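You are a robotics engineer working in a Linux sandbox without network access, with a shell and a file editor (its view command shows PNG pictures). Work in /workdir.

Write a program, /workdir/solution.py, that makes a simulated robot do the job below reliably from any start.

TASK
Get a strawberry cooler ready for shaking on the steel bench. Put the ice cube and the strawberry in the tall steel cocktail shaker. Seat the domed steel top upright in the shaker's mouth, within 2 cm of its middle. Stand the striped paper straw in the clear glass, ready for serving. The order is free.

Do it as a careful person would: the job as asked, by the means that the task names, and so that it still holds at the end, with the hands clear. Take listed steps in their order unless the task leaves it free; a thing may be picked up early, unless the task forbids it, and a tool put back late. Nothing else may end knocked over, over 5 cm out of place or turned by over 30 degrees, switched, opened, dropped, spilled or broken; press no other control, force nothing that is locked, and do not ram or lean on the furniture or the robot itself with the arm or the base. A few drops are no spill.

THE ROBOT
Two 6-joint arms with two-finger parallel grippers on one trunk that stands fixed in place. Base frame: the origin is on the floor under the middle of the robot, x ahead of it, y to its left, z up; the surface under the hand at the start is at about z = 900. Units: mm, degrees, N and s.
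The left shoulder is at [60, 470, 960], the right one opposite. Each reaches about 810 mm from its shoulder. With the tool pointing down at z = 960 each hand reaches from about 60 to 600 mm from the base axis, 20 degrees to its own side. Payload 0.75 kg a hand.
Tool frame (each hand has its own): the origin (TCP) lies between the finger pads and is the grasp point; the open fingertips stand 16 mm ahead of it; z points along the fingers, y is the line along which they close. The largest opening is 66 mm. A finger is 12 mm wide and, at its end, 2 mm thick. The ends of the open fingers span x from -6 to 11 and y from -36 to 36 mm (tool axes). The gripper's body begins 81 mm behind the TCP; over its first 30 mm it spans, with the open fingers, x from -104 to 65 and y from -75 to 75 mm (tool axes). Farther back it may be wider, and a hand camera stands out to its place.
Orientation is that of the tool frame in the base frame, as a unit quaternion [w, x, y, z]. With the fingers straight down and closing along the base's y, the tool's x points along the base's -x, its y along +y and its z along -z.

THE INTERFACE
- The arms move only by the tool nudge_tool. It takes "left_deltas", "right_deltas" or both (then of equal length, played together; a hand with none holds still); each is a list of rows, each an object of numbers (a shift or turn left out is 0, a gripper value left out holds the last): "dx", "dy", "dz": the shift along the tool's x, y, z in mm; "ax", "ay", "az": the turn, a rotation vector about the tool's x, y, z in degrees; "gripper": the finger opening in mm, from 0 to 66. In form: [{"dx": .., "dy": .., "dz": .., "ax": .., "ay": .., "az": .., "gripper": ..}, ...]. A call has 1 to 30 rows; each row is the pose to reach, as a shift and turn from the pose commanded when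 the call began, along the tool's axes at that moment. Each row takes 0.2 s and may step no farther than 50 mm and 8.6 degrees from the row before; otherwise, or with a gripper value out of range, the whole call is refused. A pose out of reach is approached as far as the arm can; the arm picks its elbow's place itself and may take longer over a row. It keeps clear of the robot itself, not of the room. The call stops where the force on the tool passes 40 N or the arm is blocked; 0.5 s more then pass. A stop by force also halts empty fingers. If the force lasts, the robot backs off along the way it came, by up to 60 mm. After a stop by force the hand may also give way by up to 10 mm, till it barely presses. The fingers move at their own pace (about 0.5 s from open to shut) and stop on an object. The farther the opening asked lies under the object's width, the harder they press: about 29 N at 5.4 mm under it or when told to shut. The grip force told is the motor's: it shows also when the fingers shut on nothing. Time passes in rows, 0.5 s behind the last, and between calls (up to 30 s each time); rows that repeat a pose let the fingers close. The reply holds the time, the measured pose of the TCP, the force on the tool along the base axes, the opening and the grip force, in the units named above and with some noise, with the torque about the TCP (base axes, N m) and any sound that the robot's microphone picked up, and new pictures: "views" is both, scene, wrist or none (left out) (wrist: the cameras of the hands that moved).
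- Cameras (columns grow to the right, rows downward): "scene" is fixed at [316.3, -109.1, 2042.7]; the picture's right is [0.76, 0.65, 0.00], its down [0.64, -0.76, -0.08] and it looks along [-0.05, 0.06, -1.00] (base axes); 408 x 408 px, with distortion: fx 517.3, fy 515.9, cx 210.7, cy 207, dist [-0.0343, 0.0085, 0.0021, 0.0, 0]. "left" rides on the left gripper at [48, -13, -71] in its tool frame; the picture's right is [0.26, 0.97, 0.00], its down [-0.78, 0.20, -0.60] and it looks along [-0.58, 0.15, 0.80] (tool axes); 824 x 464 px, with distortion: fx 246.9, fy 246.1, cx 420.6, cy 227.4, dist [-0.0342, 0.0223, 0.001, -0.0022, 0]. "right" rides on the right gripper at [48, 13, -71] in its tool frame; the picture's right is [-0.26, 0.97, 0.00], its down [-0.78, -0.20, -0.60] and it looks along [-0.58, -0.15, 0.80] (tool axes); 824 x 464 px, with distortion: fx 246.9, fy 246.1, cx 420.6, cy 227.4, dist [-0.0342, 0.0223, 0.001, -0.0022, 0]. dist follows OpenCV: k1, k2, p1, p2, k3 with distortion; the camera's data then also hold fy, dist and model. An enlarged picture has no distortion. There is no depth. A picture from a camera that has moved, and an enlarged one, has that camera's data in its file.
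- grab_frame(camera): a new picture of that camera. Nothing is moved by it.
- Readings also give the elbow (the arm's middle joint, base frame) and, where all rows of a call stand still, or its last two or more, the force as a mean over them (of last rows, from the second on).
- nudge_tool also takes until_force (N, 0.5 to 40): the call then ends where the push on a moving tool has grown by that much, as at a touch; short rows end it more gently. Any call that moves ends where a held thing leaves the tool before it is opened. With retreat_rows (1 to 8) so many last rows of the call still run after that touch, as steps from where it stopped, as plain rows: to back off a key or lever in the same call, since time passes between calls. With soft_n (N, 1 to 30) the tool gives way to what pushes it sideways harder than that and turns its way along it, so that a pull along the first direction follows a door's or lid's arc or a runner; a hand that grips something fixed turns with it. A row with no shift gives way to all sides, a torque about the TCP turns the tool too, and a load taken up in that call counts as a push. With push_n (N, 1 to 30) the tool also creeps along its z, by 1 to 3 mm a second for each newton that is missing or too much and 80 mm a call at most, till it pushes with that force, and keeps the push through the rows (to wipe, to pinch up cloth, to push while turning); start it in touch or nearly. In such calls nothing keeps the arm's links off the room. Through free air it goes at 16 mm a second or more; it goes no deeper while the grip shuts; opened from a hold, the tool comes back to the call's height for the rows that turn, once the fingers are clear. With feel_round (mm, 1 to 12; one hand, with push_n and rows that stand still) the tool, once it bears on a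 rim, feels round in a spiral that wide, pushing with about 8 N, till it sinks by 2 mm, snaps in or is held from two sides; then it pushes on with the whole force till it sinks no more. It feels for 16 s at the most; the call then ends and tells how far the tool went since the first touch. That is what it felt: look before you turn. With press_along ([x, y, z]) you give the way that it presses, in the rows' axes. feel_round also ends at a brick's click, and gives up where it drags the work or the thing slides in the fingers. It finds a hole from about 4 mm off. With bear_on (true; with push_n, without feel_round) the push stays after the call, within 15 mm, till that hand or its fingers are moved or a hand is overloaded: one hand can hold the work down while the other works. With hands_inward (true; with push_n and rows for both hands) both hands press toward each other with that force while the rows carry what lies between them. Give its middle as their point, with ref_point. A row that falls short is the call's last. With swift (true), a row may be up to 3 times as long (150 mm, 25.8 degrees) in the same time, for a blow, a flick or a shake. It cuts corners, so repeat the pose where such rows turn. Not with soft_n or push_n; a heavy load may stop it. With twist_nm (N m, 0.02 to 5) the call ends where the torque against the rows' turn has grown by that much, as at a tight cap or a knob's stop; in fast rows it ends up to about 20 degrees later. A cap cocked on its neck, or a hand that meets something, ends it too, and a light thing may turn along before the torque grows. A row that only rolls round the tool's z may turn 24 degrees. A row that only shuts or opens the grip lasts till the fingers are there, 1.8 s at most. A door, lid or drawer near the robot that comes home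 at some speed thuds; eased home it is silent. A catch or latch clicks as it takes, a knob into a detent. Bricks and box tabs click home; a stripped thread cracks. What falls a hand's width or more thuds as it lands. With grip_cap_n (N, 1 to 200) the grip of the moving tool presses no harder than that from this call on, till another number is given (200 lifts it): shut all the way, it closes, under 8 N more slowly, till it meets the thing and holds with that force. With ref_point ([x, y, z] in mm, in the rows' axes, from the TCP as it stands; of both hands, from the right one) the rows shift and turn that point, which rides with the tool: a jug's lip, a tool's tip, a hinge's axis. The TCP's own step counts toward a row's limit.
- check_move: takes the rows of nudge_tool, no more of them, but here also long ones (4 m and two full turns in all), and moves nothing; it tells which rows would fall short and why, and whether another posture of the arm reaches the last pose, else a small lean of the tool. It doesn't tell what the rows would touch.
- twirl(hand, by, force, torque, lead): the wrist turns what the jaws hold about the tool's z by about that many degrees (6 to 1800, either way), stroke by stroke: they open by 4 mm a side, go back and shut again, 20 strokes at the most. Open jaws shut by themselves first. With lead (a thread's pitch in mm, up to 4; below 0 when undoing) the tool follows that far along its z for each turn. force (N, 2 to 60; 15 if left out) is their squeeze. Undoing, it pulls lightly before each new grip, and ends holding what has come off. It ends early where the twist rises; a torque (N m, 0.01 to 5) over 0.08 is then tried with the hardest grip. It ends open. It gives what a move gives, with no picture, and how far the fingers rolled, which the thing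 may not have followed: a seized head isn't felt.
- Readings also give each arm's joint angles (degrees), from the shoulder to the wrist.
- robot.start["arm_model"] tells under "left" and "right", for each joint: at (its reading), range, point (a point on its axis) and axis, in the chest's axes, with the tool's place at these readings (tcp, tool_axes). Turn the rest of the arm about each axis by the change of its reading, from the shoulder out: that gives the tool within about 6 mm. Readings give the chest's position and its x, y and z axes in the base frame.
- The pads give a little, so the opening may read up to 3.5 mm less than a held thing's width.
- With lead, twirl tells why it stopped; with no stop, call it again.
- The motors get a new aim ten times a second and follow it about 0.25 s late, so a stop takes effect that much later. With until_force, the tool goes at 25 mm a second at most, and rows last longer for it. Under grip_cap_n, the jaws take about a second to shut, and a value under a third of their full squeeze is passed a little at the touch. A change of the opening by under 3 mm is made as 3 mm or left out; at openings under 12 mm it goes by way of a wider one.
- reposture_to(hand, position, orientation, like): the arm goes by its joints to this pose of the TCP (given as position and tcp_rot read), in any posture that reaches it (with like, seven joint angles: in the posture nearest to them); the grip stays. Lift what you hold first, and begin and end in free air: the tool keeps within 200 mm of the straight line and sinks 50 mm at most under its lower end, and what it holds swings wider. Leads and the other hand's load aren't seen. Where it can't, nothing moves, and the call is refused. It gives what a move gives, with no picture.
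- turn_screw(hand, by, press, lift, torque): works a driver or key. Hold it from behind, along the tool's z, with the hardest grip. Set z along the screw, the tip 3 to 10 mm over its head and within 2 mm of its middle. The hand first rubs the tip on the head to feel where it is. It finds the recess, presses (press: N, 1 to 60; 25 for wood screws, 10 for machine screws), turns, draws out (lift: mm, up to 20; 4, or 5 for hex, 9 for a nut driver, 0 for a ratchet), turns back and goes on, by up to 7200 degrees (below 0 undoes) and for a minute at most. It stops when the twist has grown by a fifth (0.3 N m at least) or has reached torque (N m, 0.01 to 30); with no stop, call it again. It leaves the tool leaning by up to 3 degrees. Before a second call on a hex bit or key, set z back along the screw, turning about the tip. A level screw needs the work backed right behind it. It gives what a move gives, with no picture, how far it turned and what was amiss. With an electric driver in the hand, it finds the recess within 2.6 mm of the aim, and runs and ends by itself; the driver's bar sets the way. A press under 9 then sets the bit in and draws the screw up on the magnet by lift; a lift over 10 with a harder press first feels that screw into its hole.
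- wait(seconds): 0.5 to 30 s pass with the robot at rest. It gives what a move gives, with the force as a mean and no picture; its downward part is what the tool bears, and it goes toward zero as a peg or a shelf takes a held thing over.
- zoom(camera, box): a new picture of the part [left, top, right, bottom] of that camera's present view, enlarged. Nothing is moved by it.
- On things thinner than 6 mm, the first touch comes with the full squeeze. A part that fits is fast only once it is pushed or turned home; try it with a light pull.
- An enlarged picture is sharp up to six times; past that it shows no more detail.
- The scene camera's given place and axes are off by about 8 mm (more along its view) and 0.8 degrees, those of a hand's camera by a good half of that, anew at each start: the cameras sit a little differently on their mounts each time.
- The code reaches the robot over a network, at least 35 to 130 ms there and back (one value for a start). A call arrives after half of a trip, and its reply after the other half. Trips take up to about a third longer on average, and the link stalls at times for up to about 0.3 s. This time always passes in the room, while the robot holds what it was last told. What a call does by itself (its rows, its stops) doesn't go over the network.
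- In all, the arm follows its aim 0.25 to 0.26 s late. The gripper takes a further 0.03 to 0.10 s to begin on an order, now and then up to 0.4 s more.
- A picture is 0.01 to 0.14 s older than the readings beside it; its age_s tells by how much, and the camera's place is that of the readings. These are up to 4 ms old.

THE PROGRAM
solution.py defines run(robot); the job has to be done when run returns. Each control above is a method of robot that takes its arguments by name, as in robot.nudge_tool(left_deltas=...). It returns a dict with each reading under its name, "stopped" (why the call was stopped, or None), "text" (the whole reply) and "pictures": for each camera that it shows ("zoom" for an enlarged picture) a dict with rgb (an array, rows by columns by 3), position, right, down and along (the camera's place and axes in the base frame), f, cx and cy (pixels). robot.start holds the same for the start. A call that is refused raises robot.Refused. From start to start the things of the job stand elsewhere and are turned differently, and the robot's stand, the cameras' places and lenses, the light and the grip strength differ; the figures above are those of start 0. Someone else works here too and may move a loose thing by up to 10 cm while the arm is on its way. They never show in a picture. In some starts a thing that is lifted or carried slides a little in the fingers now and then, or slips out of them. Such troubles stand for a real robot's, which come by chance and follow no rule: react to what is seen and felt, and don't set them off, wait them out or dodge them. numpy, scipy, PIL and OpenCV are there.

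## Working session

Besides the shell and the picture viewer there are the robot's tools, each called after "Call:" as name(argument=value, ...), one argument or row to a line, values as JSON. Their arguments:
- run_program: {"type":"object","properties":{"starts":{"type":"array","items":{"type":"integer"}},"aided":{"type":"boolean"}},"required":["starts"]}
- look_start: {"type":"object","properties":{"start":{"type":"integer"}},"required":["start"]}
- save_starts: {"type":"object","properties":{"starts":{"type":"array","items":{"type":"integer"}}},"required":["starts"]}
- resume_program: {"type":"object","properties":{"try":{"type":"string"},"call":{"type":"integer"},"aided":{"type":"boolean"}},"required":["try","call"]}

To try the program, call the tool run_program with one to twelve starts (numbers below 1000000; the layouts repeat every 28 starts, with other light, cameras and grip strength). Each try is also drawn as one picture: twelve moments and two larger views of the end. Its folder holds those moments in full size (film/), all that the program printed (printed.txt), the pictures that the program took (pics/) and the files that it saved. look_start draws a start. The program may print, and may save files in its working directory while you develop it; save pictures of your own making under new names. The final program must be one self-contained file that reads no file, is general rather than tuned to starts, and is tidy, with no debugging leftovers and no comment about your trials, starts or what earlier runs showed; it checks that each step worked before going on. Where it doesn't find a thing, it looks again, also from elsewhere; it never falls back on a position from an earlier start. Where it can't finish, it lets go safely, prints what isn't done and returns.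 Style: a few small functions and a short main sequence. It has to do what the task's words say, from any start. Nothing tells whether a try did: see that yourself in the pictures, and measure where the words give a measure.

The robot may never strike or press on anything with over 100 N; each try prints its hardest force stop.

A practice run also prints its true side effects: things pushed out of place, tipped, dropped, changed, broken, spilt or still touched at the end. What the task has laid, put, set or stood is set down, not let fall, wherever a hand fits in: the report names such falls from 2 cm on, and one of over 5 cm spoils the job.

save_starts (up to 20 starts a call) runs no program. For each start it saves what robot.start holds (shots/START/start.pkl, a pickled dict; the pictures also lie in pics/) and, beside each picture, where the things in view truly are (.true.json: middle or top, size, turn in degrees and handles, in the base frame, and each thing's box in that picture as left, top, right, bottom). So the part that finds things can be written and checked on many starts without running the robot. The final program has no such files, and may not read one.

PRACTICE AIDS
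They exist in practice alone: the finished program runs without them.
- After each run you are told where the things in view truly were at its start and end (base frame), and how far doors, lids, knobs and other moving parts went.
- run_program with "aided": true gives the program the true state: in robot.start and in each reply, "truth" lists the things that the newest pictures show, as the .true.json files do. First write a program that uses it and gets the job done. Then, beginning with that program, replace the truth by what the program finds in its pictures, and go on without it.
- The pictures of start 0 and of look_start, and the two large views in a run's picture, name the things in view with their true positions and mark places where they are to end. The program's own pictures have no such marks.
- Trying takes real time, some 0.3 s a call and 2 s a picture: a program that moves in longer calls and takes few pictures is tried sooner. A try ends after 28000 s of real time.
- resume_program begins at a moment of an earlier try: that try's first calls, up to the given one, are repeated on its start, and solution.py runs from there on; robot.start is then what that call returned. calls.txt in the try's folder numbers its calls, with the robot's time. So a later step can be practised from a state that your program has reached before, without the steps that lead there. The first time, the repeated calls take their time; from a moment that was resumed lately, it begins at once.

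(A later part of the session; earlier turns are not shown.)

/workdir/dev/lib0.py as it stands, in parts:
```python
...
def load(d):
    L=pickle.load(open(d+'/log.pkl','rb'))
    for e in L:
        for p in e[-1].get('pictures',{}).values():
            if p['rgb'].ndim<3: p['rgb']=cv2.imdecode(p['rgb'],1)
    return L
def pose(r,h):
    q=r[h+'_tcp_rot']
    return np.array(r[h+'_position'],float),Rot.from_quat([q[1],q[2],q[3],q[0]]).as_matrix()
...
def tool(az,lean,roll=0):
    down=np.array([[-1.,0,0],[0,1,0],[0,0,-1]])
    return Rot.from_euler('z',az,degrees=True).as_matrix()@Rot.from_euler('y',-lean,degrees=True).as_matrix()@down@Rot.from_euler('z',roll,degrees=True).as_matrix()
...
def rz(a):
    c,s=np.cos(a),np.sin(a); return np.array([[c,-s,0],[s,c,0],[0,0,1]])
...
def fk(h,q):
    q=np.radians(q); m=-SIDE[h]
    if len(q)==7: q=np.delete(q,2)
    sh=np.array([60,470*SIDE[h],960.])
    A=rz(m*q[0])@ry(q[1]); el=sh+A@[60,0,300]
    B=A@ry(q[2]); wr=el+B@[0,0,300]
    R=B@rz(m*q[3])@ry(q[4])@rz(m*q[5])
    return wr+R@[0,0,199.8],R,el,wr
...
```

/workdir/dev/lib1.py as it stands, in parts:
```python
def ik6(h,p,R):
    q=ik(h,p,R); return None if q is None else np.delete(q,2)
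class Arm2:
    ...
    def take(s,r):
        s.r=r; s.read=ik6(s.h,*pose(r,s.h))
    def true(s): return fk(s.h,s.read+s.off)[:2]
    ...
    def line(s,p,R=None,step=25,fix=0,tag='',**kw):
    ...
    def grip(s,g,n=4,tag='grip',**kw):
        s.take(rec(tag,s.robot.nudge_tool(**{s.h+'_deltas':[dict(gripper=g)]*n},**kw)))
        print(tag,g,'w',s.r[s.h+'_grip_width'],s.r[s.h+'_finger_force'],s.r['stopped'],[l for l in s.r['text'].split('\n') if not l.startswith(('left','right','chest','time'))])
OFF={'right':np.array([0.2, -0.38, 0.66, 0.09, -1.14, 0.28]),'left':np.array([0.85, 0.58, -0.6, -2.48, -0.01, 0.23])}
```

Call:
resume_program(
  try="006_start0",
  call=61,
  aided=true,
)

```text
start 0: the program crashed; ended at 190 s after 117 calls; force stops 0; side effects: shaker lid is still touched; picture: runs/019_start0/film.png
truly, at the start (base frame, mm): ice cube middle [451.0, -231.0, 912.0], turned -171.0 degrees; cocktail shaker middle [448.0, -79.0, 971.0], turned 126.0 degrees; hulled strawberry middle [287.0, -161.0, 916.0], turned 33.0 degrees; shaker top middle [321.0, -303.0, 946.0], turned 89.0 degrees; paper straw middle [332.0, 4.0, 904.0], turned -93.0 degrees; water glass top [439.0, 130.0, 912.0], turned 150.0 degrees; probe thermometer middle [467.0, 393.0, 909.0], turned -93.0 degrees; mini oven temperature dial middle [566.0, -555.0, 1093.0], turned to 0.0 degrees (shut 0.0, open 270.0); mini oven timer dial middle [566.0, -555.0, 994.0], turned to 0.0 degrees (shut 0.0, open 270.0); mini oven door middle [591.0, -336.0, 1044.0], turned to -0.0 degrees (shut 0.0, open 88.0); microwave door middle [576.0, 303.0, 1051.0], turned to 0.0 degrees (shut 0.0, open 100.0); soup bowl middle [433.0, 795.0, 926.0], turned -92.0 degrees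; water glass middle [439.0, 130.0, 949.0], turned 150.0 degrees
truly, at the end (base frame, mm): cocktail shaker middle [443.0, -99.0, 975.0], turned 126.0 degrees; shaker top middle [456.0, -85.0, 1083.0], turned 98.0 degrees; paper straw middle [332.0, 4.0, 904.0], turned -93.0 degrees; water glass top [439.0, 130.0, 912.0], turned 150.0 degrees; microwave time dial middle [538.0, 60.0, 1057.0], turned to 0.0 degrees (shut 0.0, open 330.0); microwave start button middle [545.0, 38.0, 950.0], slid to -0.0 (shut 0.0, open 2.0); water glass middle [439.0, 130.0, 949.0], turned 150.0 degrees; microwave stop button middle [548.0, 82.0, 950.0], slid to -0.0 (shut 0.0, open 2.0); mini oven door middle [591.0, -336.0, 1044.0], turned to -0.0 degrees (shut 0.0, open 88.0); microwave door middle [576.0, 303.0, 1051.0], turned to 0.0 degrees (shut 0.0, open 100.0); probe thermometer middle [467.0, 393.0, 909.0], turned -93.0 degrees
truly, parts that move: mini oven temperature dial turns from 0 (shut) to 270 (open) degrees: 0 at the start, 0 to 0 on the way, 0 at the end; mini oven timer dial turns from 0 (shut) to 270 (open) degrees: 0 at the start, 0 to 0 on the way, 0 at the end; mini oven door turns from 0 (shut) to 88 (open) degrees: -0 at the start, -0 to -0 on the way, -0 at the end; microwave door turns from 0 (shut) to 100 (open) degrees: 0 at the start, 0 to 0 on the way, 0 at the end; microwave time dial turns from 0 (shut) to 330 (open) degrees: 0 at the start, 0 to 0 on the way, 0 at the end; microwave stop button slides from 0 (shut) to 2 (open) mm: -0 at the start, -0 to -0 on the way, -0 at the end; microwave start button slides from 0 (shut) to 2 (open) mm: -0 at the start, -0 to -0 on the way, -0 at the end
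[448.0, -79.0, 971.0] [447.0, -80.0, 1095.0] 0 [1048.0, 1141.0] [21.87377943 -0.12852056 27.68385961]
(0, 0, 0) [  0.  -1. 134.] -> [  0.   0. 111.] 1 shaker [1. 0. 0.] 1 [1.8, 2.4, 13.0] None [ 0.5 -0.8 -5.9]
(2, 2, 0) [ -1.  -1. 110.] -> [  0.   0. 110.] 1 shaker [ -2.   0. -17.] 0 [1.9, 2.3, 9.1] None [-1.   0.1 -7.4]
(3.5, 3.5, 0) [  0.  -1. 110.] -> [  0.  -1. 110.] 2 shaker [  1.   1. -18.] 0 [16.9, 14.6, 9.0] None [-0.8 -0.1 -7.5]
(-3.5, 3.5, 0) [  1.   1. 110.] -> [  0.  -2. 110.] 2 shaker [  2.   4. -17.] 0 [13.9, 15.4, 8.2] None [-0.2 -0.7 -7.4]
(-5, -5, 0) [  1.   1. 110.] -> [ -1.  -1. 110.] 2 shaker [  2.   1. -18.] 0 [16.0, 16.0, 10.4] None [-1.8 -1.1 -7.2]
(5, -5, 0) [  1.   1. 111.] -> [ -1.  -1. 110.] 1 shaker [  0.   2. -17.] 0 [14.2, 15.6, 9.7] None [-0.6 -1.7 -7.4]
(7, 7, 0) [  0.   1. 111.] -> [  0.  -1. 110.] 1 shaker [ -3.   3. -18.] 0 [13.8, 15.4, 8.6] None [-1.  -1.4 -7.2]
(0, 0, 5) [ -6.  -6. 110.] -> [ -6.  -7. 109.] 6 shaker [ -1.   1. -18.] 4 [8.8, 7.3, 2.1] None [-0.7 -0.3 -6.3]
(0, 0, -10) [ 16.  15. 108.] -> [ 13.  14. 108.] 9 shaker [  1.  -1. -11.] 11 [21.6, 19.8, 14.9] None [-0.3 -2.7 -4.7]
```

```bash
cd /workdir && ls runs/019_start0 runs/019_start0/pics | head -40; tail -5 runs/019_start0/printed.txt | cut -c1-200
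```

```text
runs/019_start0:
calls.txt
film
film.png
pics
printed.txt
solution.py

runs/019_start0/pics:
080_scene.json
080_scene.png
081_left.json
081_left.png
082_zoom.json
082_zoom.png
083_scene.json
083_scene.png
089_scene.json
089_scene.png
092_scene.json
092_scene.png
093_left.json
093_left.png
094_zoom.json
094_zoom.png
096_scene.json
096_scene.png
100_scene.json
100_scene.png
103_scene.json
103_scene.png
104_left.json
104_left.png
105_zoom.json
105_zoom.png
107_scene.json
107_scene.png
113_scene.json
113_scene.png
116_scene.json
(-5, -5, 0) [  1.   1. 110.] -> [ -1.  -1. 110.] 2 shaker [  2.   1. -18.] 0 [16.0, 16.0, 10.4] None [-1.8 -1.1 -7.2]
(5, -5, 0) [  1.   1. 111.] -> [ -1.  -1. 110.] 1 shaker [  0.   2. -17.] 0 [14.2, 15.6, 9.7] None [-0.6 -1.7 -7.4]
(7, 7, 0) [  0.   1. 111.] -> [  0.  -1. 110.] 1 shaker [ -3.   3. -18.] 0 [13.8, 15.4, 8.6] None [-1.  -1.4 -7.2]
(0, 0, 5) [ -6.  -6. 110.] -> [ -6.  -7. 109.] 6 shaker [ -1.   1. -18.] 4 [8.8, 7.3, 2.1] None [-0.7 -0.3 -6.3]
(0, 0, -10) [ 16.  15. 108.] -> [ 13.  14. 108.] 9 shaker [  1.  -1. -11.] 11 [21.6, 19.8, 14.9] None [-0.3 -2.7 -4.7]
```

```bash
cd /workdir && python3 - <<'E'
import cv2,numpy as np
cv2.imwrite('dev/a.png',np.hstack([cv2.resize(cv2.imread(f'runs/019_start0/pics/{n}_zoom.png')[::-1,::-1][:,170:650],None,fx=1.5,fy=1.5,interpolation=cv2.INTER_CUBIC) for n in('082','094')]))
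E
grep -n -B1 -A8 Traceback runs/019_start0/printed.txt | cut -c1-200
```

```text
(no output)
```

View /workdir/dev/a.png

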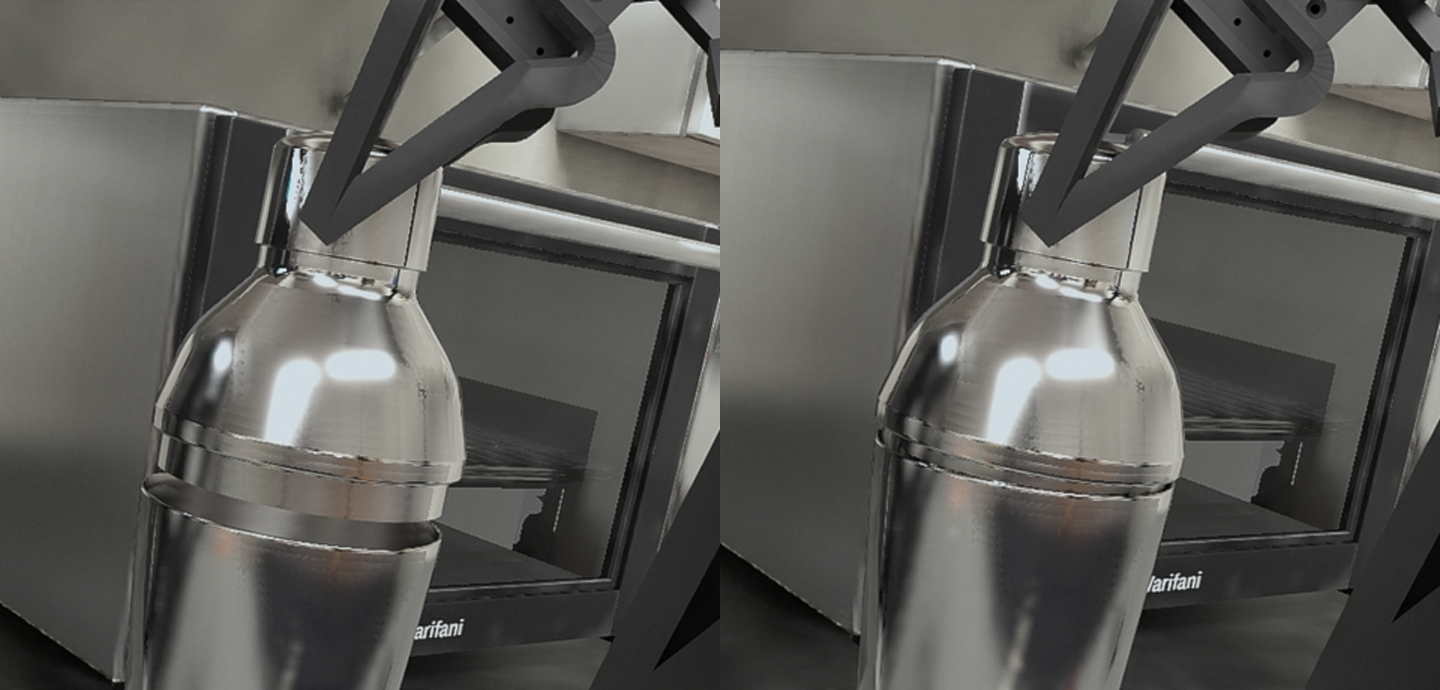

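```bash
cd /workdir && sed -i 's/print(/VERB and print(/' dev/lib1.py && cat > dev/e7.py <<'E'
VERB=False
def run(robot):
    a=Arm2(robot,'right',OFF['right']);b=Arm2(robot,'left',OFF['left']); up=np.array([0,0,1.]); say=print
    def tr():
        T={t['name']:t for t in robot.grab_frame(camera='scene')['truth'] if 'centre' in t}
        if 'cocktail shaker' not in T or 'shaker top' not in T: T={t['name']:t for t in robot.grab_frame(camera='left')['truth'] if 'centre' in t}
        return T['cocktail shaker'],T['shaker top']
    R=tool(45,35); 
    for k,d in enumerate((12,12,8,8,6,6,5,5,4,4,3,3,2,2,1,1)):
        s,t=tr(); p,Q=a.true(); c=Q.T@(np.array(t['centre'])-p)
        P=np.r_[s['centre'][:2],1042+46.5]+rz(np.radians(45+90*k))[:,0]*d-R@c
        a.line(P+up*25,R);a.line(P+up*10,R,fix=3); s0,t0=tr()
        a.line(P-up*8,R,step=4); a.line(P-up*15,R,step=4); s,t=tr()
        say(d,np.subtract(t0['centre'],s0['centre']),t0['tilt'],'->',np.subtract(t['centre'],s['centre']),t['tilt'],'shaker',np.subtract(s['centre'],s0['centre']),s['tilt'],a.r['right_ft_force'],a.r['stopped'],(a.true()[0]-P).round(1))
        if t['centre'][2]-s['centre'][2]<112: break
        a.line(P+up*30,R,step=6)
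    for z in(20,25,30):
        a.line(P-up*z,R,step=4); s,t=tr(); say(z,np.subtract(t['centre'],s['centre']),t['tilt'],s['tilt'],a.r['right_ft_force'],a.r['stopped'],(a.true()[0]-P).round(1))
        if a.r['right_ft_force'][2]>25: break
    a.grip(66); s,t=tr(); say(np.subtract(t['centre'],s['centre']),t['tilt'],s['tilt'])
E
(cat dev/lib0.py dev/lib1.py; cat dev/e7.py) > solution.py
```

```text
(no output)
```

Call:
resume_program(
  try="006_start0",
  call=61,
  aided=true,
)

```text
start 0: the program ran to its end; ended at 182 s after 92 calls; force stops 1, the hardest at 40 N; side effects: none; picture: runs/020_start0/film.png
truly, at the start (base frame, mm): ice cube middle [451.0, -231.0, 912.0], turned -171.0 degrees; cocktail shaker middle [448.0, -79.0, 971.0], turned 126.0 degrees; hulled strawberry middle [287.0, -161.0, 916.0], turned 33.0 degrees; shaker top middle [321.0, -303.0, 946.0], turned 89.0 degrees; paper straw middle [332.0, 4.0, 904.0], turned -93.0 degrees; water glass top [439.0, 130.0, 912.0], turned 150.0 degrees; probe thermometer middle [467.0, 393.0, 909.0], turned -93.0 degrees; mini oven temperature dial middle [566.0, -555.0, 1093.0], turned to 0.0 degrees (shut 0.0, open 270.0); mini oven timer dial middle [566.0, -555.0, 994.0], turned to 0.0 degrees (shut 0.0, open 270.0); mini oven door middle [591.0, -336.0, 1044.0], turned to -0.0 degrees (shut 0.0, open 88.0); microwave door middle [576.0, 303.0, 1051.0], turned to 0.0 degrees (shut 0.0, open 100.0); soup bowl middle [433.0, 795.0, 926.0], turned -92.0 degrees; water glass middle [439.0, 130.0, 949.0], turned 150.0 degrees
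truly, at the end (base frame, mm): cocktail shaker middle [441.0, -98.0, 971.0], turned 122.0 degrees; shaker top middle [441.0, -98.0, 1078.0], turned 91.0 degrees; paper straw middle [332.0, 4.0, 904.0], turned -93.0 degrees; water glass top [439.0, 130.0, 912.0], turned 150.0 degrees; microwave time dial middle [538.0, 60.0, 1057.0], turned to 0.0 degrees (shut 0.0, open 330.0); water glass middle [439.0, 130.0, 949.0], turned 150.0 degrees; microwave start button middle [545.0, 38.0, 950.0], slid to -0.0 (shut 0.0, open 2.0); microwave stop button middle [548.0, 82.0, 950.0], slid to -0.0 (shut 0.0, open 2.0); mini oven door middle [591.0, -336.0, 1044.0], turned to -0.0 degrees (shut 0.0, open 88.0); microwave door middle [576.0, 303.0, 1051.0], turned to 0.0 degrees (shut 0.0, open 100.0); probe thermometer middle [467.0, 393.0, 909.0], turned -93.0 degrees
truly, parts that move: mini oven temperature dial turns from 0 (shut) to 270 (open) degrees: 0 at the start, 0 to 0 on the way, 0 at the end; mini oven timer dial turns from 0 (shut) to 270 (open) degrees: 0 at the start, 0 to 0 on the way, 0 at the end; mini oven door turns from 0 (shut) to 88 (open) degrees: -0 at the start, -0 to -0 on the way, -0 at the end; microwave door turns from 0 (shut) to 100 (open) degrees: 0 at the start, 0 to 0 on the way, 0 at the end; microwave time dial turns from 0 (shut) to 330 (open) degrees: 0 at the start, 0 to 0 on the way, 0 at the end; microwave start button slides from 0 (shut) to 2 (open) mm: -0 at the start, -0 to -0 on the way, -0 at the end; microwave stop button slides from 0 (shut) to 2 (open) mm: -0 at the start, -0 to -0 on the way, -0 at the end
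12 [ 11.  10. 129.] 0 -> [  8.   9. 117.] 3 shaker [-1.  0.  0.] 0 [14.3, 16.0, 17.0] None [-2.2 -0.7 -0.4]
12 [-10.  10. 128.] 1 -> [ -7.   9. 117.] 0 shaker [0. 1. 0.] 0 [9.3, 9.5, 24.2] None [ 1.6  1.1 -0.8]
8 [ -6.  -6. 127.] 1 -> [ -3.  -3. 114.] 9 shaker [-3. -4.  1.] 4 [12.0, 11.7, 24.0] None [ 2.2  1.  -3.2]
8 [  6.  -5. 130.] 6 -> [  7.  -6. 117.] 3 shaker [3. 1. 1.] 2 [9.3, 8.5, 26.3] None [ 3.  -0.9 -0.5]
6 [  4.   5. 125.] 1 -> [  3.   4. 113.] 6 shaker [4. 4. 2.] 4 [3.6, 3.7, 17.7] None [ 1.3  2.3 -2.9]
6 [ -1.   4. 126.] 8 -> [ -1.   2. 114.] 9 shaker [1. 2. 0.] 1 [8.8, 7.0, 21.6] None [ 3.9 -1.6 -3. ]
5 [ -7.  -4. 129.] 11 -> [ -5.  -3. 113.] 9 shaker [0. 0. 0.] 0 [5.3, 6.3, 15.4] None [ 1.6  2.4 -4.8]
5 [ -7.  -5. 112.] 8 -> [ -5.  -3. 111.] 7 shaker [  3.  -1. -16.] 0 [10.2, 9.5, 15.1] None [ 4.1  0.7 -6.3]
20 [ -5.  -4. 107.] 3 3 [12.0, 12.2, 21.4] None [ 0.7 -1.8 -9.6]
25 [ -5.  -3. 107.] 3 3 [4.6, 1.7, 20.1] None [ 0.3 -1.1 -9.9]
30 [ -5.  -3. 107.] 3 3 [1.9, 0.6, 2.8] stopped in row 5 (right hand): the force on the tool passed its limit at 40 N (the readings are from after the stop); the commanded pose is now the measured one [  0.4  -0.3 -10.2]
[  0.   0. 107.] 0 0
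```

```bash
cd /workdir && cat > dev/e7.py <<'E'
VERB=False
def run(robot):
    a=Arm2(robot,'right',OFF['right']);b=Arm2(robot,'left',OFF['left']); up=np.array([0,0,1.]); say=print
    def tr():
        T={t['name']:t for t in robot.grab_frame(camera='scene')['truth'] if 'centre' in t}
        if 'cocktail shaker' not in T or 'shaker top' not in T: T={t['name']:t for t in robot.grab_frame(camera='left')['truth'] if 'centre' in t}
        return T['cocktail shaker'],T['shaker top']
    def st():
        s,t=tr(); return '%s t%d s%s t%d F%.0f'%(np.subtract(t['centre'],s['centre']).astype(int),t['tilt'],np.subtract(s['centre'],s0['centre']).astype(int),s['tilt'],a.r['right_ft_force'][2])
    R=tool(45,35); u=rz(np.radians(45))[:,0]; v=np.cross(up,u)
    for e in (v*4,-v*4,u*4,-u*4,v*3+u*3,-v*3-u*3,v*6,-v*6):
        s,t=tr(); p,Q=a.true(); c=Q.T@(np.array(t['centre'])-up*46.5-p)
        S=np.r_[s['centre'][:2],1042]+e; Rt=tool(45,45)
        a.line(S+up*25-R@c,R);a.line(S+up*14+u*4-Rt@c,Rt,fix=3); s0,t0=tr()
        a.line(S+up*2+u*4-Rt@c,Rt,step=4,fix=1); o=[st()]
        a.line(S-up*0-u*4-Rt@c,Rt,step=2); o+=[st()]
        a.line(S-up*4-u*4-R@c,R,step=2); o+=[st()]
        say(e.round(1),*o,sep=' | ')
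        a.line(S+up*25-R@c,R,step=6); s,t=tr()
        if t['centre'][2]-s['centre'][2]<118: break
    a.line(S-up*17-R@c,R,step=4); say(st())
    a.grip(66); say(st())
E
(cat dev/lib0.py dev/lib1.py; cat dev/e7.py) > solution.py
```

```text
(no output)
```

Call:
resume_program(
  try="006_start0",
  call=61,
  aided=true,
)

```text
start 0: the program ran to its end; ended at 194 s after 112 calls; force stops 0; side effects: shaker was pushed out of place; picture: runs/021_start0/film.png
truly, at the start (base frame, mm): ice cube middle [451.0, -231.0, 912.0], turned -171.0 degrees; cocktail shaker middle [448.0, -79.0, 971.0], turned 126.0 degrees; hulled strawberry middle [287.0, -161.0, 916.0], turned 33.0 degrees; shaker top middle [321.0, -303.0, 946.0], turned 89.0 degrees; paper straw middle [332.0, 4.0, 904.0], turned -93.0 degrees; water glass top [439.0, 130.0, 912.0], turned 150.0 degrees; probe thermometer middle [467.0, 393.0, 909.0], turned -93.0 degrees; mini oven temperature dial middle [566.0, -555.0, 1093.0], turned to 0.0 degrees (shut 0.0, open 270.0); mini oven timer dial middle [566.0, -555.0, 994.0], turned to 0.0 degrees (shut 0.0, open 270.0); mini oven door middle [591.0, -336.0, 1044.0], turned to -0.0 degrees (shut 0.0, open 88.0); microwave door middle [576.0, 303.0, 1051.0], turned to 0.0 degrees (shut 0.0, open 100.0); soup bowl middle [433.0, 795.0, 926.0], turned -92.0 degrees; water glass middle [439.0, 130.0, 949.0], turned 150.0 degrees
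truly, at the end (base frame, mm): cocktail shaker middle [406.0, -131.0, 971.0], turned 126.0 degrees; shaker top middle [402.0, -132.0, 1085.0], turned 98.0 degrees; paper straw middle [332.0, 4.0, 904.0], turned -93.0 degrees; water glass top [439.0, 130.0, 912.0], turned 150.0 degrees; water glass middle [439.0, 130.0, 949.0], turned 150.0 degrees; microwave time dial middle [538.0, 60.0, 1057.0], turned to 0.0 degrees (shut 0.0, open 330.0); microwave start button middle [545.0, 38.0, 950.0], slid to -0.0 (shut 0.0, open 2.0); mini oven door middle [591.0, -336.0, 1044.0], turned to -0.0 degrees (shut 0.0, open 88.0); microwave stop button middle [548.0, 82.0, 950.0], slid to -0.0 (shut 0.0, open 2.0); microwave door middle [576.0, 303.0, 1051.0], turned to 0.0 degrees (shut 0.0, open 100.0); probe thermometer middle [467.0, 393.0, 909.0], turned -93.0 degrees
truly, parts that move: mini oven temperature dial turns from 0 (shut) to 270 (open) degrees: 0 at the start, 0 to 0 on the way, 0 at the end; mini oven timer dial turns from 0 (shut) to 270 (open) degrees: 0 at the start, 0 to 0 on the way, 0 at the end; mini oven door turns from 0 (shut) to 88 (open) degrees: -0 at the start, -0 to -0 on the way, -0 at the end; microwave door turns from 0 (shut) to 100 (open) degrees: 0 at the start, 0 to 0 on the way, 0 at the end; microwave time dial turns from 0 (shut) to 330 (open) degrees: 0 at the start, 0 to 0 on the way, 0 at the end; microwave start button slides from 0 (shut) to 2 (open) mm: -0 at the start, -0 to -0 on the way, -0 at the end; microwave stop button slides from 0 (shut) to 2 (open) mm: -0 at the start, -0 to -0 on the way, -0 at the end
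[-2.8  2.8  0. ] | [ -5  -1 118] t10 s[0 0 0] t0 F4 | [ -8  -5 116] t10 s[-2  0  0] t1 F7 | [ -2   4 117] t1 s[-6 -3  0] t0 F-12
[ 2.8 -2.8 -0. ] | [  0  -7 119] t10 s[0 0 0] t0 F4 | [ -6  -8 117] t10 s[ 0 -2  0] t1 F7 | [  0   2 116] t2 s[-1 -9  0] t1 F-12
[2.8 2.8 0. ] | [  1   0 120] t12 s[0 0 0] t0 F7 | [ -5  -5 115] t12 s[0 0 0] t0 F6 | [  1  -1 116] t3 s[-1  0  0] t0 F-12
[-2.8 -2.8 -0. ] | [ -6  -6 119] t12 s[0 0 0] t0 F-11 | [ -9  -9 118] t12 s[-1 -1  0] t1 F3 | [ -2  -3 116] t3 s[-5 -5  0] t0 F-13
[0.  4.2 0. ] | [ -2   2 119] t13 s[0 0 0] t0 F6 | [ -8  -4 116] t12 s[-1  1  0] t1 F4 | [ -1  -1 115] t3 s[-2  0  0] t0 F-12
[-0.  -4.2 -0. ] | [ -4  -7 117] t12 s[0 0 0] t0 F8 | [ -7 -10 114] t13 s[-1 -2  1] t1 F6 | [  2  -1 116] t3 s[-7 -8  0] t0 F-11
[-4.2  4.2  0. ] | [ -7   1 120] t13 s[0 0 0] t0 F8 | [-10  -5 115] t12 s[-1 -1  0] t1 F7 | [ -2   3 114] t6 s[-4 -2  1] t2 F-10
[ -1   3 114] t6 s[-1 -1  1] t2 F13
[ -4  -1 114] t8 s[-3 -3  0] t0 F6
```

```bash
cd /workdir && cat > dev/e7.py <<'E'
VERB=False
def run(robot):
    a=Arm2(robot,'right',OFF['right']);b=Arm2(robot,'left',OFF['left']); up=np.array([0,0,1.]); say=print
    def tr():
        T={t['name']:t for t in robot.grab_frame(camera='scene')['truth'] if 'centre' in t}
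        if 'cocktail shaker' not in T or 'shaker top' not in T: T={t['name']:t for t in robot.grab_frame(camera='left')['truth'] if 'centre' in t}
        return T['cocktail shaker'],T['shaker top']
    def st():
        s,t=tr(); return '%s t%d s%s t%d F%.0f z%.1f'%(np.subtract(t['centre'],s['centre']).astype(int),t['tilt'],np.subtract(s['centre'],s0['centre']).astype(int),s['tilt'],a.r['right_ft_force'][2],(a.true()[0]+a.true()[1]@c)[2]-1042)
    R=tool(45,35); u=rz(np.radians(45))[:,0]; v=np.cross(up,u)
    for e in (v*4,-v*4,u*4,-u*4,v*3,-v*3,u*3,-u*3,v*2,-v*2,u*2,-u*2,v*3+u*3):
        s,t=tr(); p,Q=a.true(); c=Q.T@(np.array(t['centre'])-up*46.5-p)
        S=np.r_[s['centre'][:2],1042]+e
        a.line(S+up*25-R@c,R);a.line(S+up*8-R@c,R,fix=3); s0,t0=tr(); o=[st()]
        if np.linalg.norm(e)>4.1: break
        a.line(S-up*4-R@c,R,step=3); o+=[st()]
        say(e.round(1),*o,sep=' | ')
        a.line(S+up*25-R@c,R,step=6); s,t=tr()
        if t['centre'][2]-s['centre'][2]<118: break
    a.line(S+up*2-R@c,R,step=3); say(st())
    a.take(robot.nudge_tool(right_deltas=[{}]*5,push_n=12,feel_round=6,press_along=(R.T@-up).tolist())); say(st(),[l for l in a.r['text'].split('\n') if not l.startswith(('left','right_','chest'))])
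    a.grip(66); say(st())
E
(cat dev/lib0.py dev/lib1.py; cat dev/e7.py) > solution.py
```

```text
(no output)
```

Call:
resume_program(
  try="006_start0",
  call=61,
  aided=true,
)

```text
start 0: the program ran to its end; ended at 222 s after 150 calls; force stops 0; side effects: none; picture: runs/022_start0/film.png
truly, at the start (base frame, mm): ice cube middle [451.0, -231.0, 912.0], turned -171.0 degrees; cocktail shaker middle [448.0, -79.0, 971.0], turned 126.0 degrees; hulled strawberry middle [287.0, -161.0, 916.0], turned 33.0 degrees; shaker top middle [321.0, -303.0, 946.0], turned 89.0 degrees; paper straw middle [332.0, 4.0, 904.0], turned -93.0 degrees; water glass top [439.0, 130.0, 912.0], turned 150.0 degrees; probe thermometer middle [467.0, 393.0, 909.0], turned -93.0 degrees; mini oven temperature dial middle [566.0, -555.0, 1093.0], turned to 0.0 degrees (shut 0.0, open 270.0); mini oven timer dial middle [566.0, -555.0, 994.0], turned to 0.0 degrees (shut 0.0, open 270.0); mini oven door middle [591.0, -336.0, 1044.0], turned to -0.0 degrees (shut 0.0, open 88.0); microwave door middle [576.0, 303.0, 1051.0], turned to 0.0 degrees (shut 0.0, open 100.0); soup bowl middle [433.0, 795.0, 926.0], turned -92.0 degrees; water glass middle [439.0, 130.0, 949.0], turned 150.0 degrees
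truly, at the end (base frame, mm): cocktail shaker middle [446.0, -80.0, 971.0], turned 123.0 degrees; shaker top middle [444.0, -83.0, 1083.0], turned 95.0 degrees; paper straw middle [332.0, 4.0, 904.0], turned -93.0 degrees; water glass top [439.0, 130.0, 912.0], turned 150.0 degrees; microwave time dial middle [538.0, 60.0, 1057.0], turned to 0.0 degrees (shut 0.0, open 330.0); microwave start button middle [545.0, 38.0, 950.0], slid to -0.0 (shut 0.0, open 2.0); water glass middle [439.0, 130.0, 949.0], turned 150.0 degrees; mini oven door middle [591.0, -336.0, 1044.0], turned to -0.0 degrees (shut 0.0, open 88.0); microwave door middle [576.0, 303.0, 1051.0], turned to 0.0 degrees (shut 0.0, open 100.0); probe thermometer middle [467.0, 393.0, 909.0], turned -93.0 degrees
truly, parts that move: mini oven temperature dial turns from 0 (shut) to 270 (open) degrees: 0 at the start, 0 to 0 on the way, 0 at the end; mini oven timer dial turns from 0 (shut) to 270 (open) degrees: 0 at the start, 0 to 0 on the way, 0 at the end; mini oven door turns from 0 (shut) to 88 (open) degrees: -0 at the start, -0 to -0 on the way, -0 at the end; microwave door turns from 0 (shut) to 100 (open) degrees: 0 at the start, 0 to 0 on the way, 0 at the end; microwave time dial turns from 0 (shut) to 330 (open) degrees: 0 at the start, 0 to 0 on the way, 0 at the end; microwave start button slides from 0 (shut) to 2 (open) mm: -0 at the start, -0 to -0 on the way, -0 at the end
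[-2.8  2.8  0. ] | [ -3   1 132] t1 s[0 0 0] t0 F1 z14.2 | [ -5   5 119] t1 s[0 0 0] t0 F9 z1.0
[ 2.8 -2.8 -0. ] | [  4  -1 125] t0 s[0 0 0] t0 F7 z7.9 | [  4  -1 117] t0 s[0 0 0] t0 F10 z0.3
[2.8 2.8 0. ] | [  3   3 126] t0 s[0 0 0] t0 F8 z9.1 | [  3   3 117] t0 s[0 0 0] t0 F11 z-0.3
[-2.8 -2.8 -0. ] | [ -3  -3 127] t0 s[0 0 0] t0 F-12 z9.3 | [ -3  -2 117] t1 s[0 0 0] t0 F11 z-0.2
[-2.1  2.1  0. ] | [ -3   2 125] t0 s[0 0 0] t0 F8 z7.0 | [ -1   2 116] t0 s[0 0 0] t0 F11 z-1.8
[ 2.1 -2.1 -0. ] | [  3  -2 127] t0 s[0 0 0] t0 F-9 z9.3 | [  0  -2 116] t0 s[0 0 0] t0 F11 z-1.8
[2.1 2.1 0. ] | [  2   2 127] t0 s[0 0 0] t0 F10 z9.2 | [  2   2 117] t1 s[0 0 0] t0 F11 z-1.1
[-2.1 -2.1 -0. ] | [ -3   0 127] t0 s[0 0 0] t0 F11 z9.4 | [ -2  -2 117] t0 s[0 0 0] t0 F0 z0.1
[-1.4  1.4  0. ] | [ -1   2 126] t1 s[0 0 0] t0 F-14 z8.4 | [ -2   2 117] t0 s[0 0 0] t0 F11 z-0.5
[ 1.4 -1.4 -0. ] | [  1  -2 126] t0 s[0 0 0] t0 F11 z8.2 | [  2  -2 117] t0 s[0 0 0] t0 F11 z-0.5
[1.4 1.4 0. ] | [  2   1 126] t0 s[0 0 0] t0 F-13 z8.1 | [  0   1 116] t0 s[0 0 0] t0 F11 z-1.8
[-1.4 -1.4 -0. ] | [  0  -2 126] t0 s[0 0 0] t0 F10 z8.2 | [  0  -2 116] t0 s[0 0 0] t0 F10 z-2.3
[  1   6 125] t1 s[0 0 0] t0 F11 z7.7
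[  2   4 112] t4 s[1 8 2] t4 F27 z-5.3 ['time: 219.9', "right joints allow a turn about the tool's z of: [170.0, -170.0]", 'the right tool went since the first touch: [3.6, 4.9, -5.4]']
[ -2  -3 112] t7 s[0 3 0] t0 F6 z-31.7
```

```bash
cd /workdir
cat > dev/e7.py <<'E'
VERB=False
def run(robot):
    h='right'; r=robot.start; aim=ik6(h,*pose(r,h)); D=[]
    def go(q,n=1):
        nonlocal aim
        p0,R0=fk(h,aim)[:2]; p,R=fk(h,q)[:2]
        r=robot.nudge_tool(right_deltas=[dict(zip(['dx','dy','dz','ax','ay','az'],map(float,np.r_[R0.T@(p-p0),Rot.from_matrix(R0.T@R).as_rotvec(degrees=True)])))]*n); aim=q
        D.append(np.r_[aim,ik6(h,*pose(r,h)),r['right_ft_force'],r['time']])
    go(aim+[0,-3,0,0,0,0]);go(aim+[0,-3,0,0,0,0]); go(aim);go(aim)
    st=np.array([.05,.15,.08,.05,.06,.05])
    for sg in (1,-1,1):
        for i in range(30): go(aim+sg*st)
        go(aim,5);go(aim,5)
    for k,sg in ((4,-1),(4,1),(10,-1),(10,1),(20,-1),(20,1)):
        for i in range(40//k): go(aim+sg*st*k)
        go(aim,5)
    np.save('g.npy',D)
E
(cat dev/lib0.py dev/lib1.py; cat dev/e7.py) > solution.py
cat > dev/hyst.py <<'E'
import numpy as np,cv2,sys
D=np.load(sys.argv[1]); ims=[]
for j in range(6):
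    im=np.full((330,640,3),255,np.uint8); x=D[:,j]; y=D[:,j]-D[:,6+j]; lo,hi=y.min(),y.max()
    P=np.c_[10+np.arange(len(x))/len(x)*620,310-(y-lo)/(hi-lo)*280].astype(int); cv2.polylines(im,[P],False,(200,100,0))
    for p in P: cv2.circle(im,tuple(p.tolist()),2,(0,0,255),-1)
    cv2.putText(im,'j%d aim-read %.2f..%.2f'%(j,lo,hi),(5,15),0,.5,0); ims.append(im)
cv2.imwrite('dev/a.png',np.vstack([np.hstack(ims[i:i+2]) for i in(0,2,4)]))
E
```

```text
(no output)
```

Call:
resume_program(
  try="006_start0",
  call=61,
)

```text
start 0: the program ran to its end; ended at 215 s after 138 calls; force stops 0; side effects: shaker lid is still touched; picture: runs/023_start0/film.png
truly, at the start (base frame, mm): ice cube middle [451.0, -231.0, 912.0], turned -171.0 degrees; cocktail shaker middle [448.0, -79.0, 971.0], turned 126.0 degrees; hulled strawberry middle [287.0, -161.0, 916.0], turned 33.0 degrees; shaker top middle [321.0, -303.0, 946.0], turned 89.0 degrees; paper straw middle [332.0, 4.0, 904.0], turned -93.0 degrees; water glass top [439.0, 130.0, 912.0], turned 150.0 degrees; probe thermometer middle [467.0, 393.0, 909.0], turned -93.0 degrees; mini oven temperature dial middle [566.0, -555.0, 1093.0], turned to 0.0 degrees (shut 0.0, open 270.0); mini oven timer dial middle [566.0, -555.0, 994.0], turned to 0.0 degrees (shut 0.0, open 270.0); mini oven door middle [591.0, -336.0, 1044.0], turned to -0.0 degrees (shut 0.0, open 88.0); microwave door middle [576.0, 303.0, 1051.0], turned to 0.0 degrees (shut 0.0, open 100.0); soup bowl middle [433.0, 795.0, 926.0], turned -92.0 degrees; water glass middle [439.0, 130.0, 949.0], turned 150.0 degrees
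truly, at the end (base frame, mm): cocktail shaker middle [448.0, -79.0, 971.0], turned 126.0 degrees; shaker top middle [419.0, -81.0, 1111.0], turned 99.0 degrees; paper straw middle [332.0, 4.0, 904.0], turned -93.0 degrees; water glass top [439.0, 130.0, 912.0], turned 150.0 degrees; microwave time dial middle [538.0, 60.0, 1057.0], turned to 0.0 degrees (shut 0.0, open 330.0); water glass middle [439.0, 130.0, 949.0], turned 150.0 degrees; microwave start button middle [545.0, 38.0, 950.0], slid to -0.0 (shut 0.0, open 2.0); mini oven door middle [591.0, -336.0, 1044.0], turned to -0.0 degrees (shut 0.0, open 88.0); microwave door middle [576.0, 303.0, 1051.0], turned to 0.0 degrees (shut 0.0, open 100.0); probe thermometer middle [467.0, 393.0, 909.0], turned -93.0 degrees
truly, parts that move: mini oven temperature dial turns from 0 (shut) to 270 (open) degrees: 0 at the start, 0 to 0 on the way, 0 at the end; mini oven timer dial turns from 0 (shut) to 270 (open) degrees: 0 at the start, 0 to 0 on the way, 0 at the end; mini oven door turns from 0 (shut) to 88 (open) degrees: -0 at the start, -0 to -0 on the way, -0 at the end; microwave door turns from 0 (shut) to 100 (open) degrees: 0 at the start, 0 to 0 on the way, 0 at the end; microwave time dial turns from 0 (shut) to 330 (open) degrees: 0 at the start, 0 to 0 on the way, 0 at the end; microwave start button slides from 0 (shut) to 2 (open) mm: -0 at the start, -0 to -0 on the way, -0 at the end
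```

```bash
cd /workdir && python3 dev/hyst.py runs/023_start0/g.npy
```

```text
(no output)
```

View /workdir/dev/a.png

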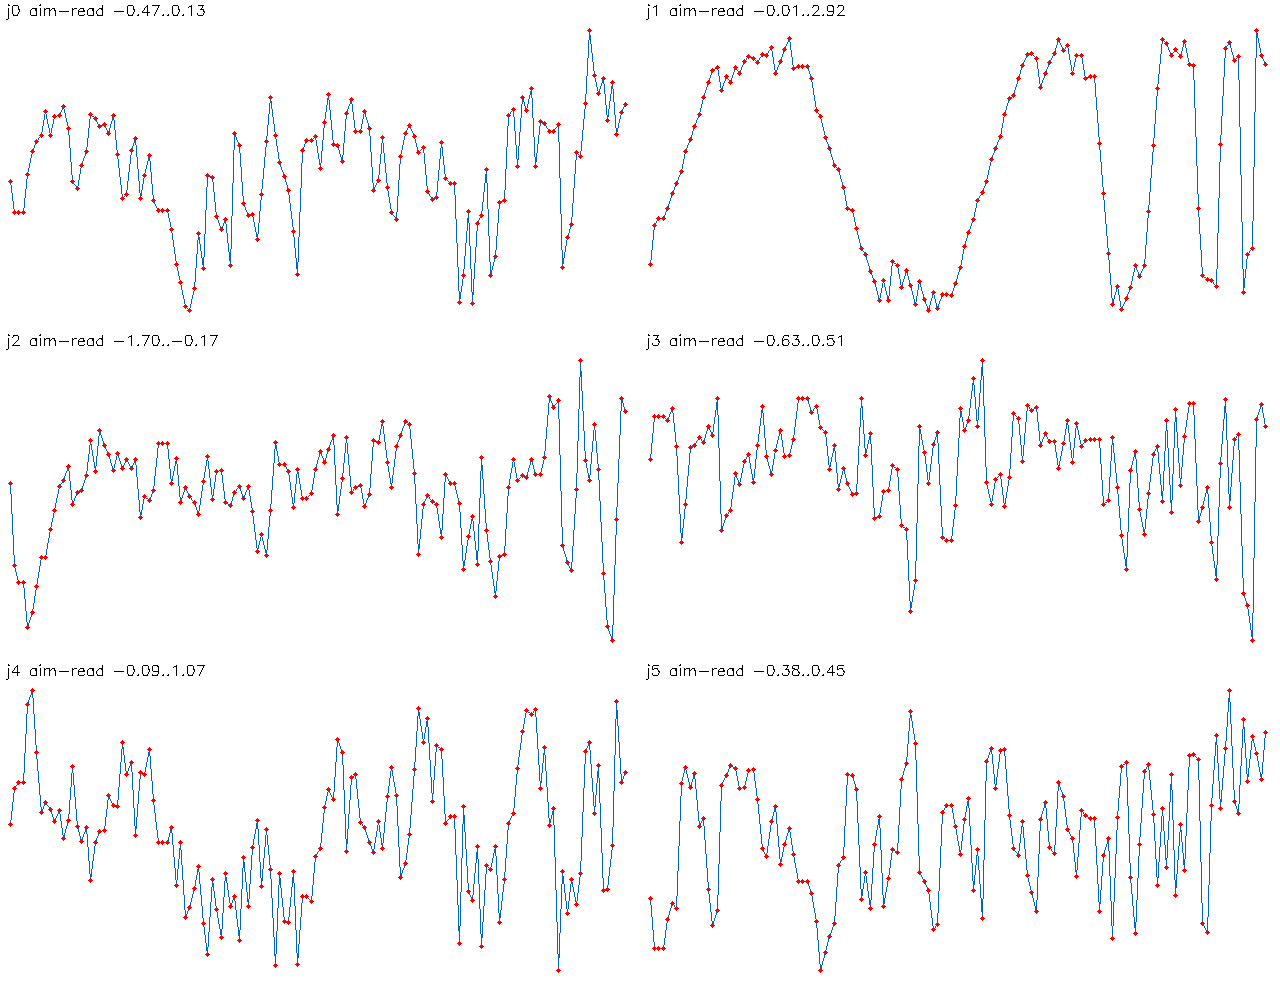

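```bash
cd /workdir && python3 - <<'E'
import sys; sys.path.insert(0,'dev')
from lib0 import *
np.set_printoptions(suppress=True,linewidth=200,precision=2)
D=np.load('runs/023_start0/g.npy')
for i in list(range(17,36))+list(range(100,124)):
    d=D[i]; p,R=fk('right',d[:6])[:2]; q,Q=fk('right',d[6:12])[:2]
    print(i,q-p,Rot.from_matrix(Q@R.T).as_rotvec(degrees=True),D[i,6:12]-D[i-1,6:12],d[14])
E
```

```text
17 [-6.97 -4.93 17.83] [ 1.53 -1.49  0.31] [ 0.02  0.   -0.   -0.01 -0.    0.02] -3.5
18 [-6.48 -5.53 18.22] [ 1.44 -1.46  0.25] [-0.03  0.21 -0.11  0.03  0.28  0.02] -8.8
19 [-6.38 -6.02 18.8 ] [ 1.46 -1.66  0.21] [ 0.06 -0.01  0.25 -0.1  -0.1   0.06] 3.9
20 [-6.07 -5.3  19.89] [ 1.66 -1.74  0.19] [ 0.07  0.22 -0.14  0.09  0.02  0.11] -2.3
21 [-6.15 -5.89 20.48] [ 1.63 -1.84  0.17] [ 0.05  0.02  0.16 -0.05  0.06  0.05] 7.1
22 [-6.03 -5.66 20.86] [ 1.69 -1.97  0.22] [ 0.07  0.1   0.13  0.02 -0.09 -0.  ] 5.5
23 [-6.1  -5.73 20.04] [ 1.67 -1.8   0.21] [0.01 0.17 0.16 0.16 0.1  0.05] 2.2
24 [-6.07 -5.29 20.32] [ 1.64 -1.89  0.19] [ 0.13  0.19 -0.01 -0.1   0.06  0.14] 3.7
25 [-6.02 -4.74 21.  ] [ 1.78 -2.12  0.12] [ 0.14  0.07  0.16 -0.11 -0.2   0.19] 3.3
26 [-6.57 -4.49 20.98] [ 1.86 -1.9   0.14] [0.04 0.16 0.03 0.25 0.19 0.07] 0.9
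27 [-6.22 -5.03 21.56] [ 1.93 -1.95  0.15] [-0.04  0.06  0.13  0.12  0.01 -0.05] 6.3
28 [-5.66 -5.27 18.83] [ 1.48 -1.68  0.14] [ 0.02  0.42  0.03 -0.05  0.36  0.01] -7.1
29 [-6.39 -4.7  18.2 ] [ 1.54 -1.7   0.11] [ 0.18  0.03  0.4  -0.03 -0.2   0.22] 8.1
30 [-6.41 -4.92 20.18] [ 1.76 -1.82  0.13] [-0.    0.02 -0.03  0.15  0.07 -0.01] -0.7
31 [-6.13 -5.24 21.25] [ 1.87 -1.97  0.12] [ 0.01  0.04  0.1   0.04 -0.04  0.  ] 6.3
32 [-6.24 -4.35 18.32] [ 1.52 -1.66  0.15] [ 0.15  0.46  0.02 -0.01  0.27  0.13] -6.9
33 [-6.05 -4.66 20.08] [ 1.52 -1.82  0.07] [ 0.07  0.12 -0.18 -0.12  0.23  0.13] 4.7
34 [-6.05 -4.66 20.08] [ 1.52 -1.82  0.07] [0. 0. 0. 0. 0. 0.] 5.2
35 [-6.05 -4.66 20.08] [ 1.52 -1.82  0.07] [0. 0. 0. 0. 0. 0.] 3.9
100 [-7.39 -2.6   9.4 ] [ 0.52 -0.6   0.24] [ 0.06  0.11 -0.21 -0.2   0.29  0.07] -10.7
101 [-5.82 -0.44  3.1 ] [ 0.42 -0.26  0.37] [-0.26 -0.07  0.04  0.07 -0.81 -0.36] -0.4
102 [-3.95 -0.39 -2.22] [-0.2   0.27  0.28] [-0.34  0.03 -0.5  -0.22  0.12 -0.25] -5.4
103 [-3.37  1.67 -6.47] [-0.58  0.53  0.17] [-0.   -0.07 -0.43 -0.45 -0.2   0.09] -8.2
104 [-2.88  0.83 -6.13] [-0.47  0.42  0.34] [-0.37 -0.79 -0.06  0.   -0.47 -0.56] -7.4
105 [-2.78  1.59 -5.11] [-0.46  0.53  0.5 ] [-0.22 -0.36 -0.9  -0.01  0.18 -0.35] -3.0
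106 [-2.37  1.35 -6.2 ] [-0.34  0.59  0.45] [-0.3  -0.71  0.08 -0.06 -0.58 -0.21] -6.6
107 [-3.34  1.51 -6.4 ] [-0.5   0.52  0.3 ] [ 0.03 -0.72 -0.15 -0.6  -0.23  0.14] -8.7
108 [-3.4   0.56 -5.51] [-0.38  0.45  0.11] [-0.24 -0.82 -0.13 -0.28 -0.33 -0.03] -7.5
109 [-3.24  0.31 -5.73] [-0.49  0.64  0.27] [-0.32 -0.49 -0.54  0.04  0.08 -0.46] -2.6
110 [-3.44  0.51 -4.23] [-0.32  0.39  0.46] [-0.   -0.11 -0.01  0.1  -0.18 -0.22] -8.8
111 [-3.   -2.14  4.29] [ 0.39 -0.57  0.23] [ 0.02  0.03 -0.05  0.03  0.01  0.18] 9.0
112 [-4.34 -4.39 11.8 ] [ 0.98 -1.22  0.06] [ 0.19 -0.08  0.16  0.04  0.2   0.35] -6.2
113 [-6.37 -5.05 16.9 ] [ 1.53 -1.62  0.01] [0.32 0.   0.44 0.17 0.05 0.41] 5.5
114 [-6.88 -6.51 22.19] [ 2.08 -2.06  0.1 ] [ 0.05  0.09  0.29  0.42  0.09 -0.03] 4.8
115 [-5.78 -6.57 21.97] [ 1.97 -2.22 -0.1 ] [ 0.23  0.64  0.33 -0.13  0.15  0.37] 5.8
116 [-5.67 -5.43 21.53] [ 2.08 -2.05  0.17] [ 0.15  0.72  0.22  0.57  0.26 -0.07] 0.1
117 [-5.75 -5.29 21.58] [ 1.96 -2.17 -0.06] [ 0.37  0.53  0.4  -0.22  0.22  0.56] 3.5
118 [-6.02 -5.44 20.2 ] [ 1.79 -1.76  0.09] [ 0.1   0.68  0.32  0.51  0.57 -0.01] -3.1
119 [-5.29 -5.6  22.7 ] [ 2.02 -2.13 -0.07] [0.2  0.44 0.23 0.   0.07 0.34] 4.7
120 [-4.55 -5.26 22.18] [ 1.65 -2.2   0.22] [ 0.22  0.84 -0.02  0.07  0.56 -0.14] 1.6
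121 [-4.45 -5.16 21.78] [ 1.65 -2.2   0.22] [-0.    0.01  0.06  0.   -0.07 -0.  ] 1.8
122 [-3.8  -2.33  6.84] [ 0.42 -0.4   0.31] [-0.52 -0.   -0.84 -0.02  0.07 -0.49] -10.5
123 [-4.08  1.23 -4.53] [-0.2   0.53  0.21] [-0.19 -0.8  -0.01 -0.55 -1.01 -0.01] -2.9
```

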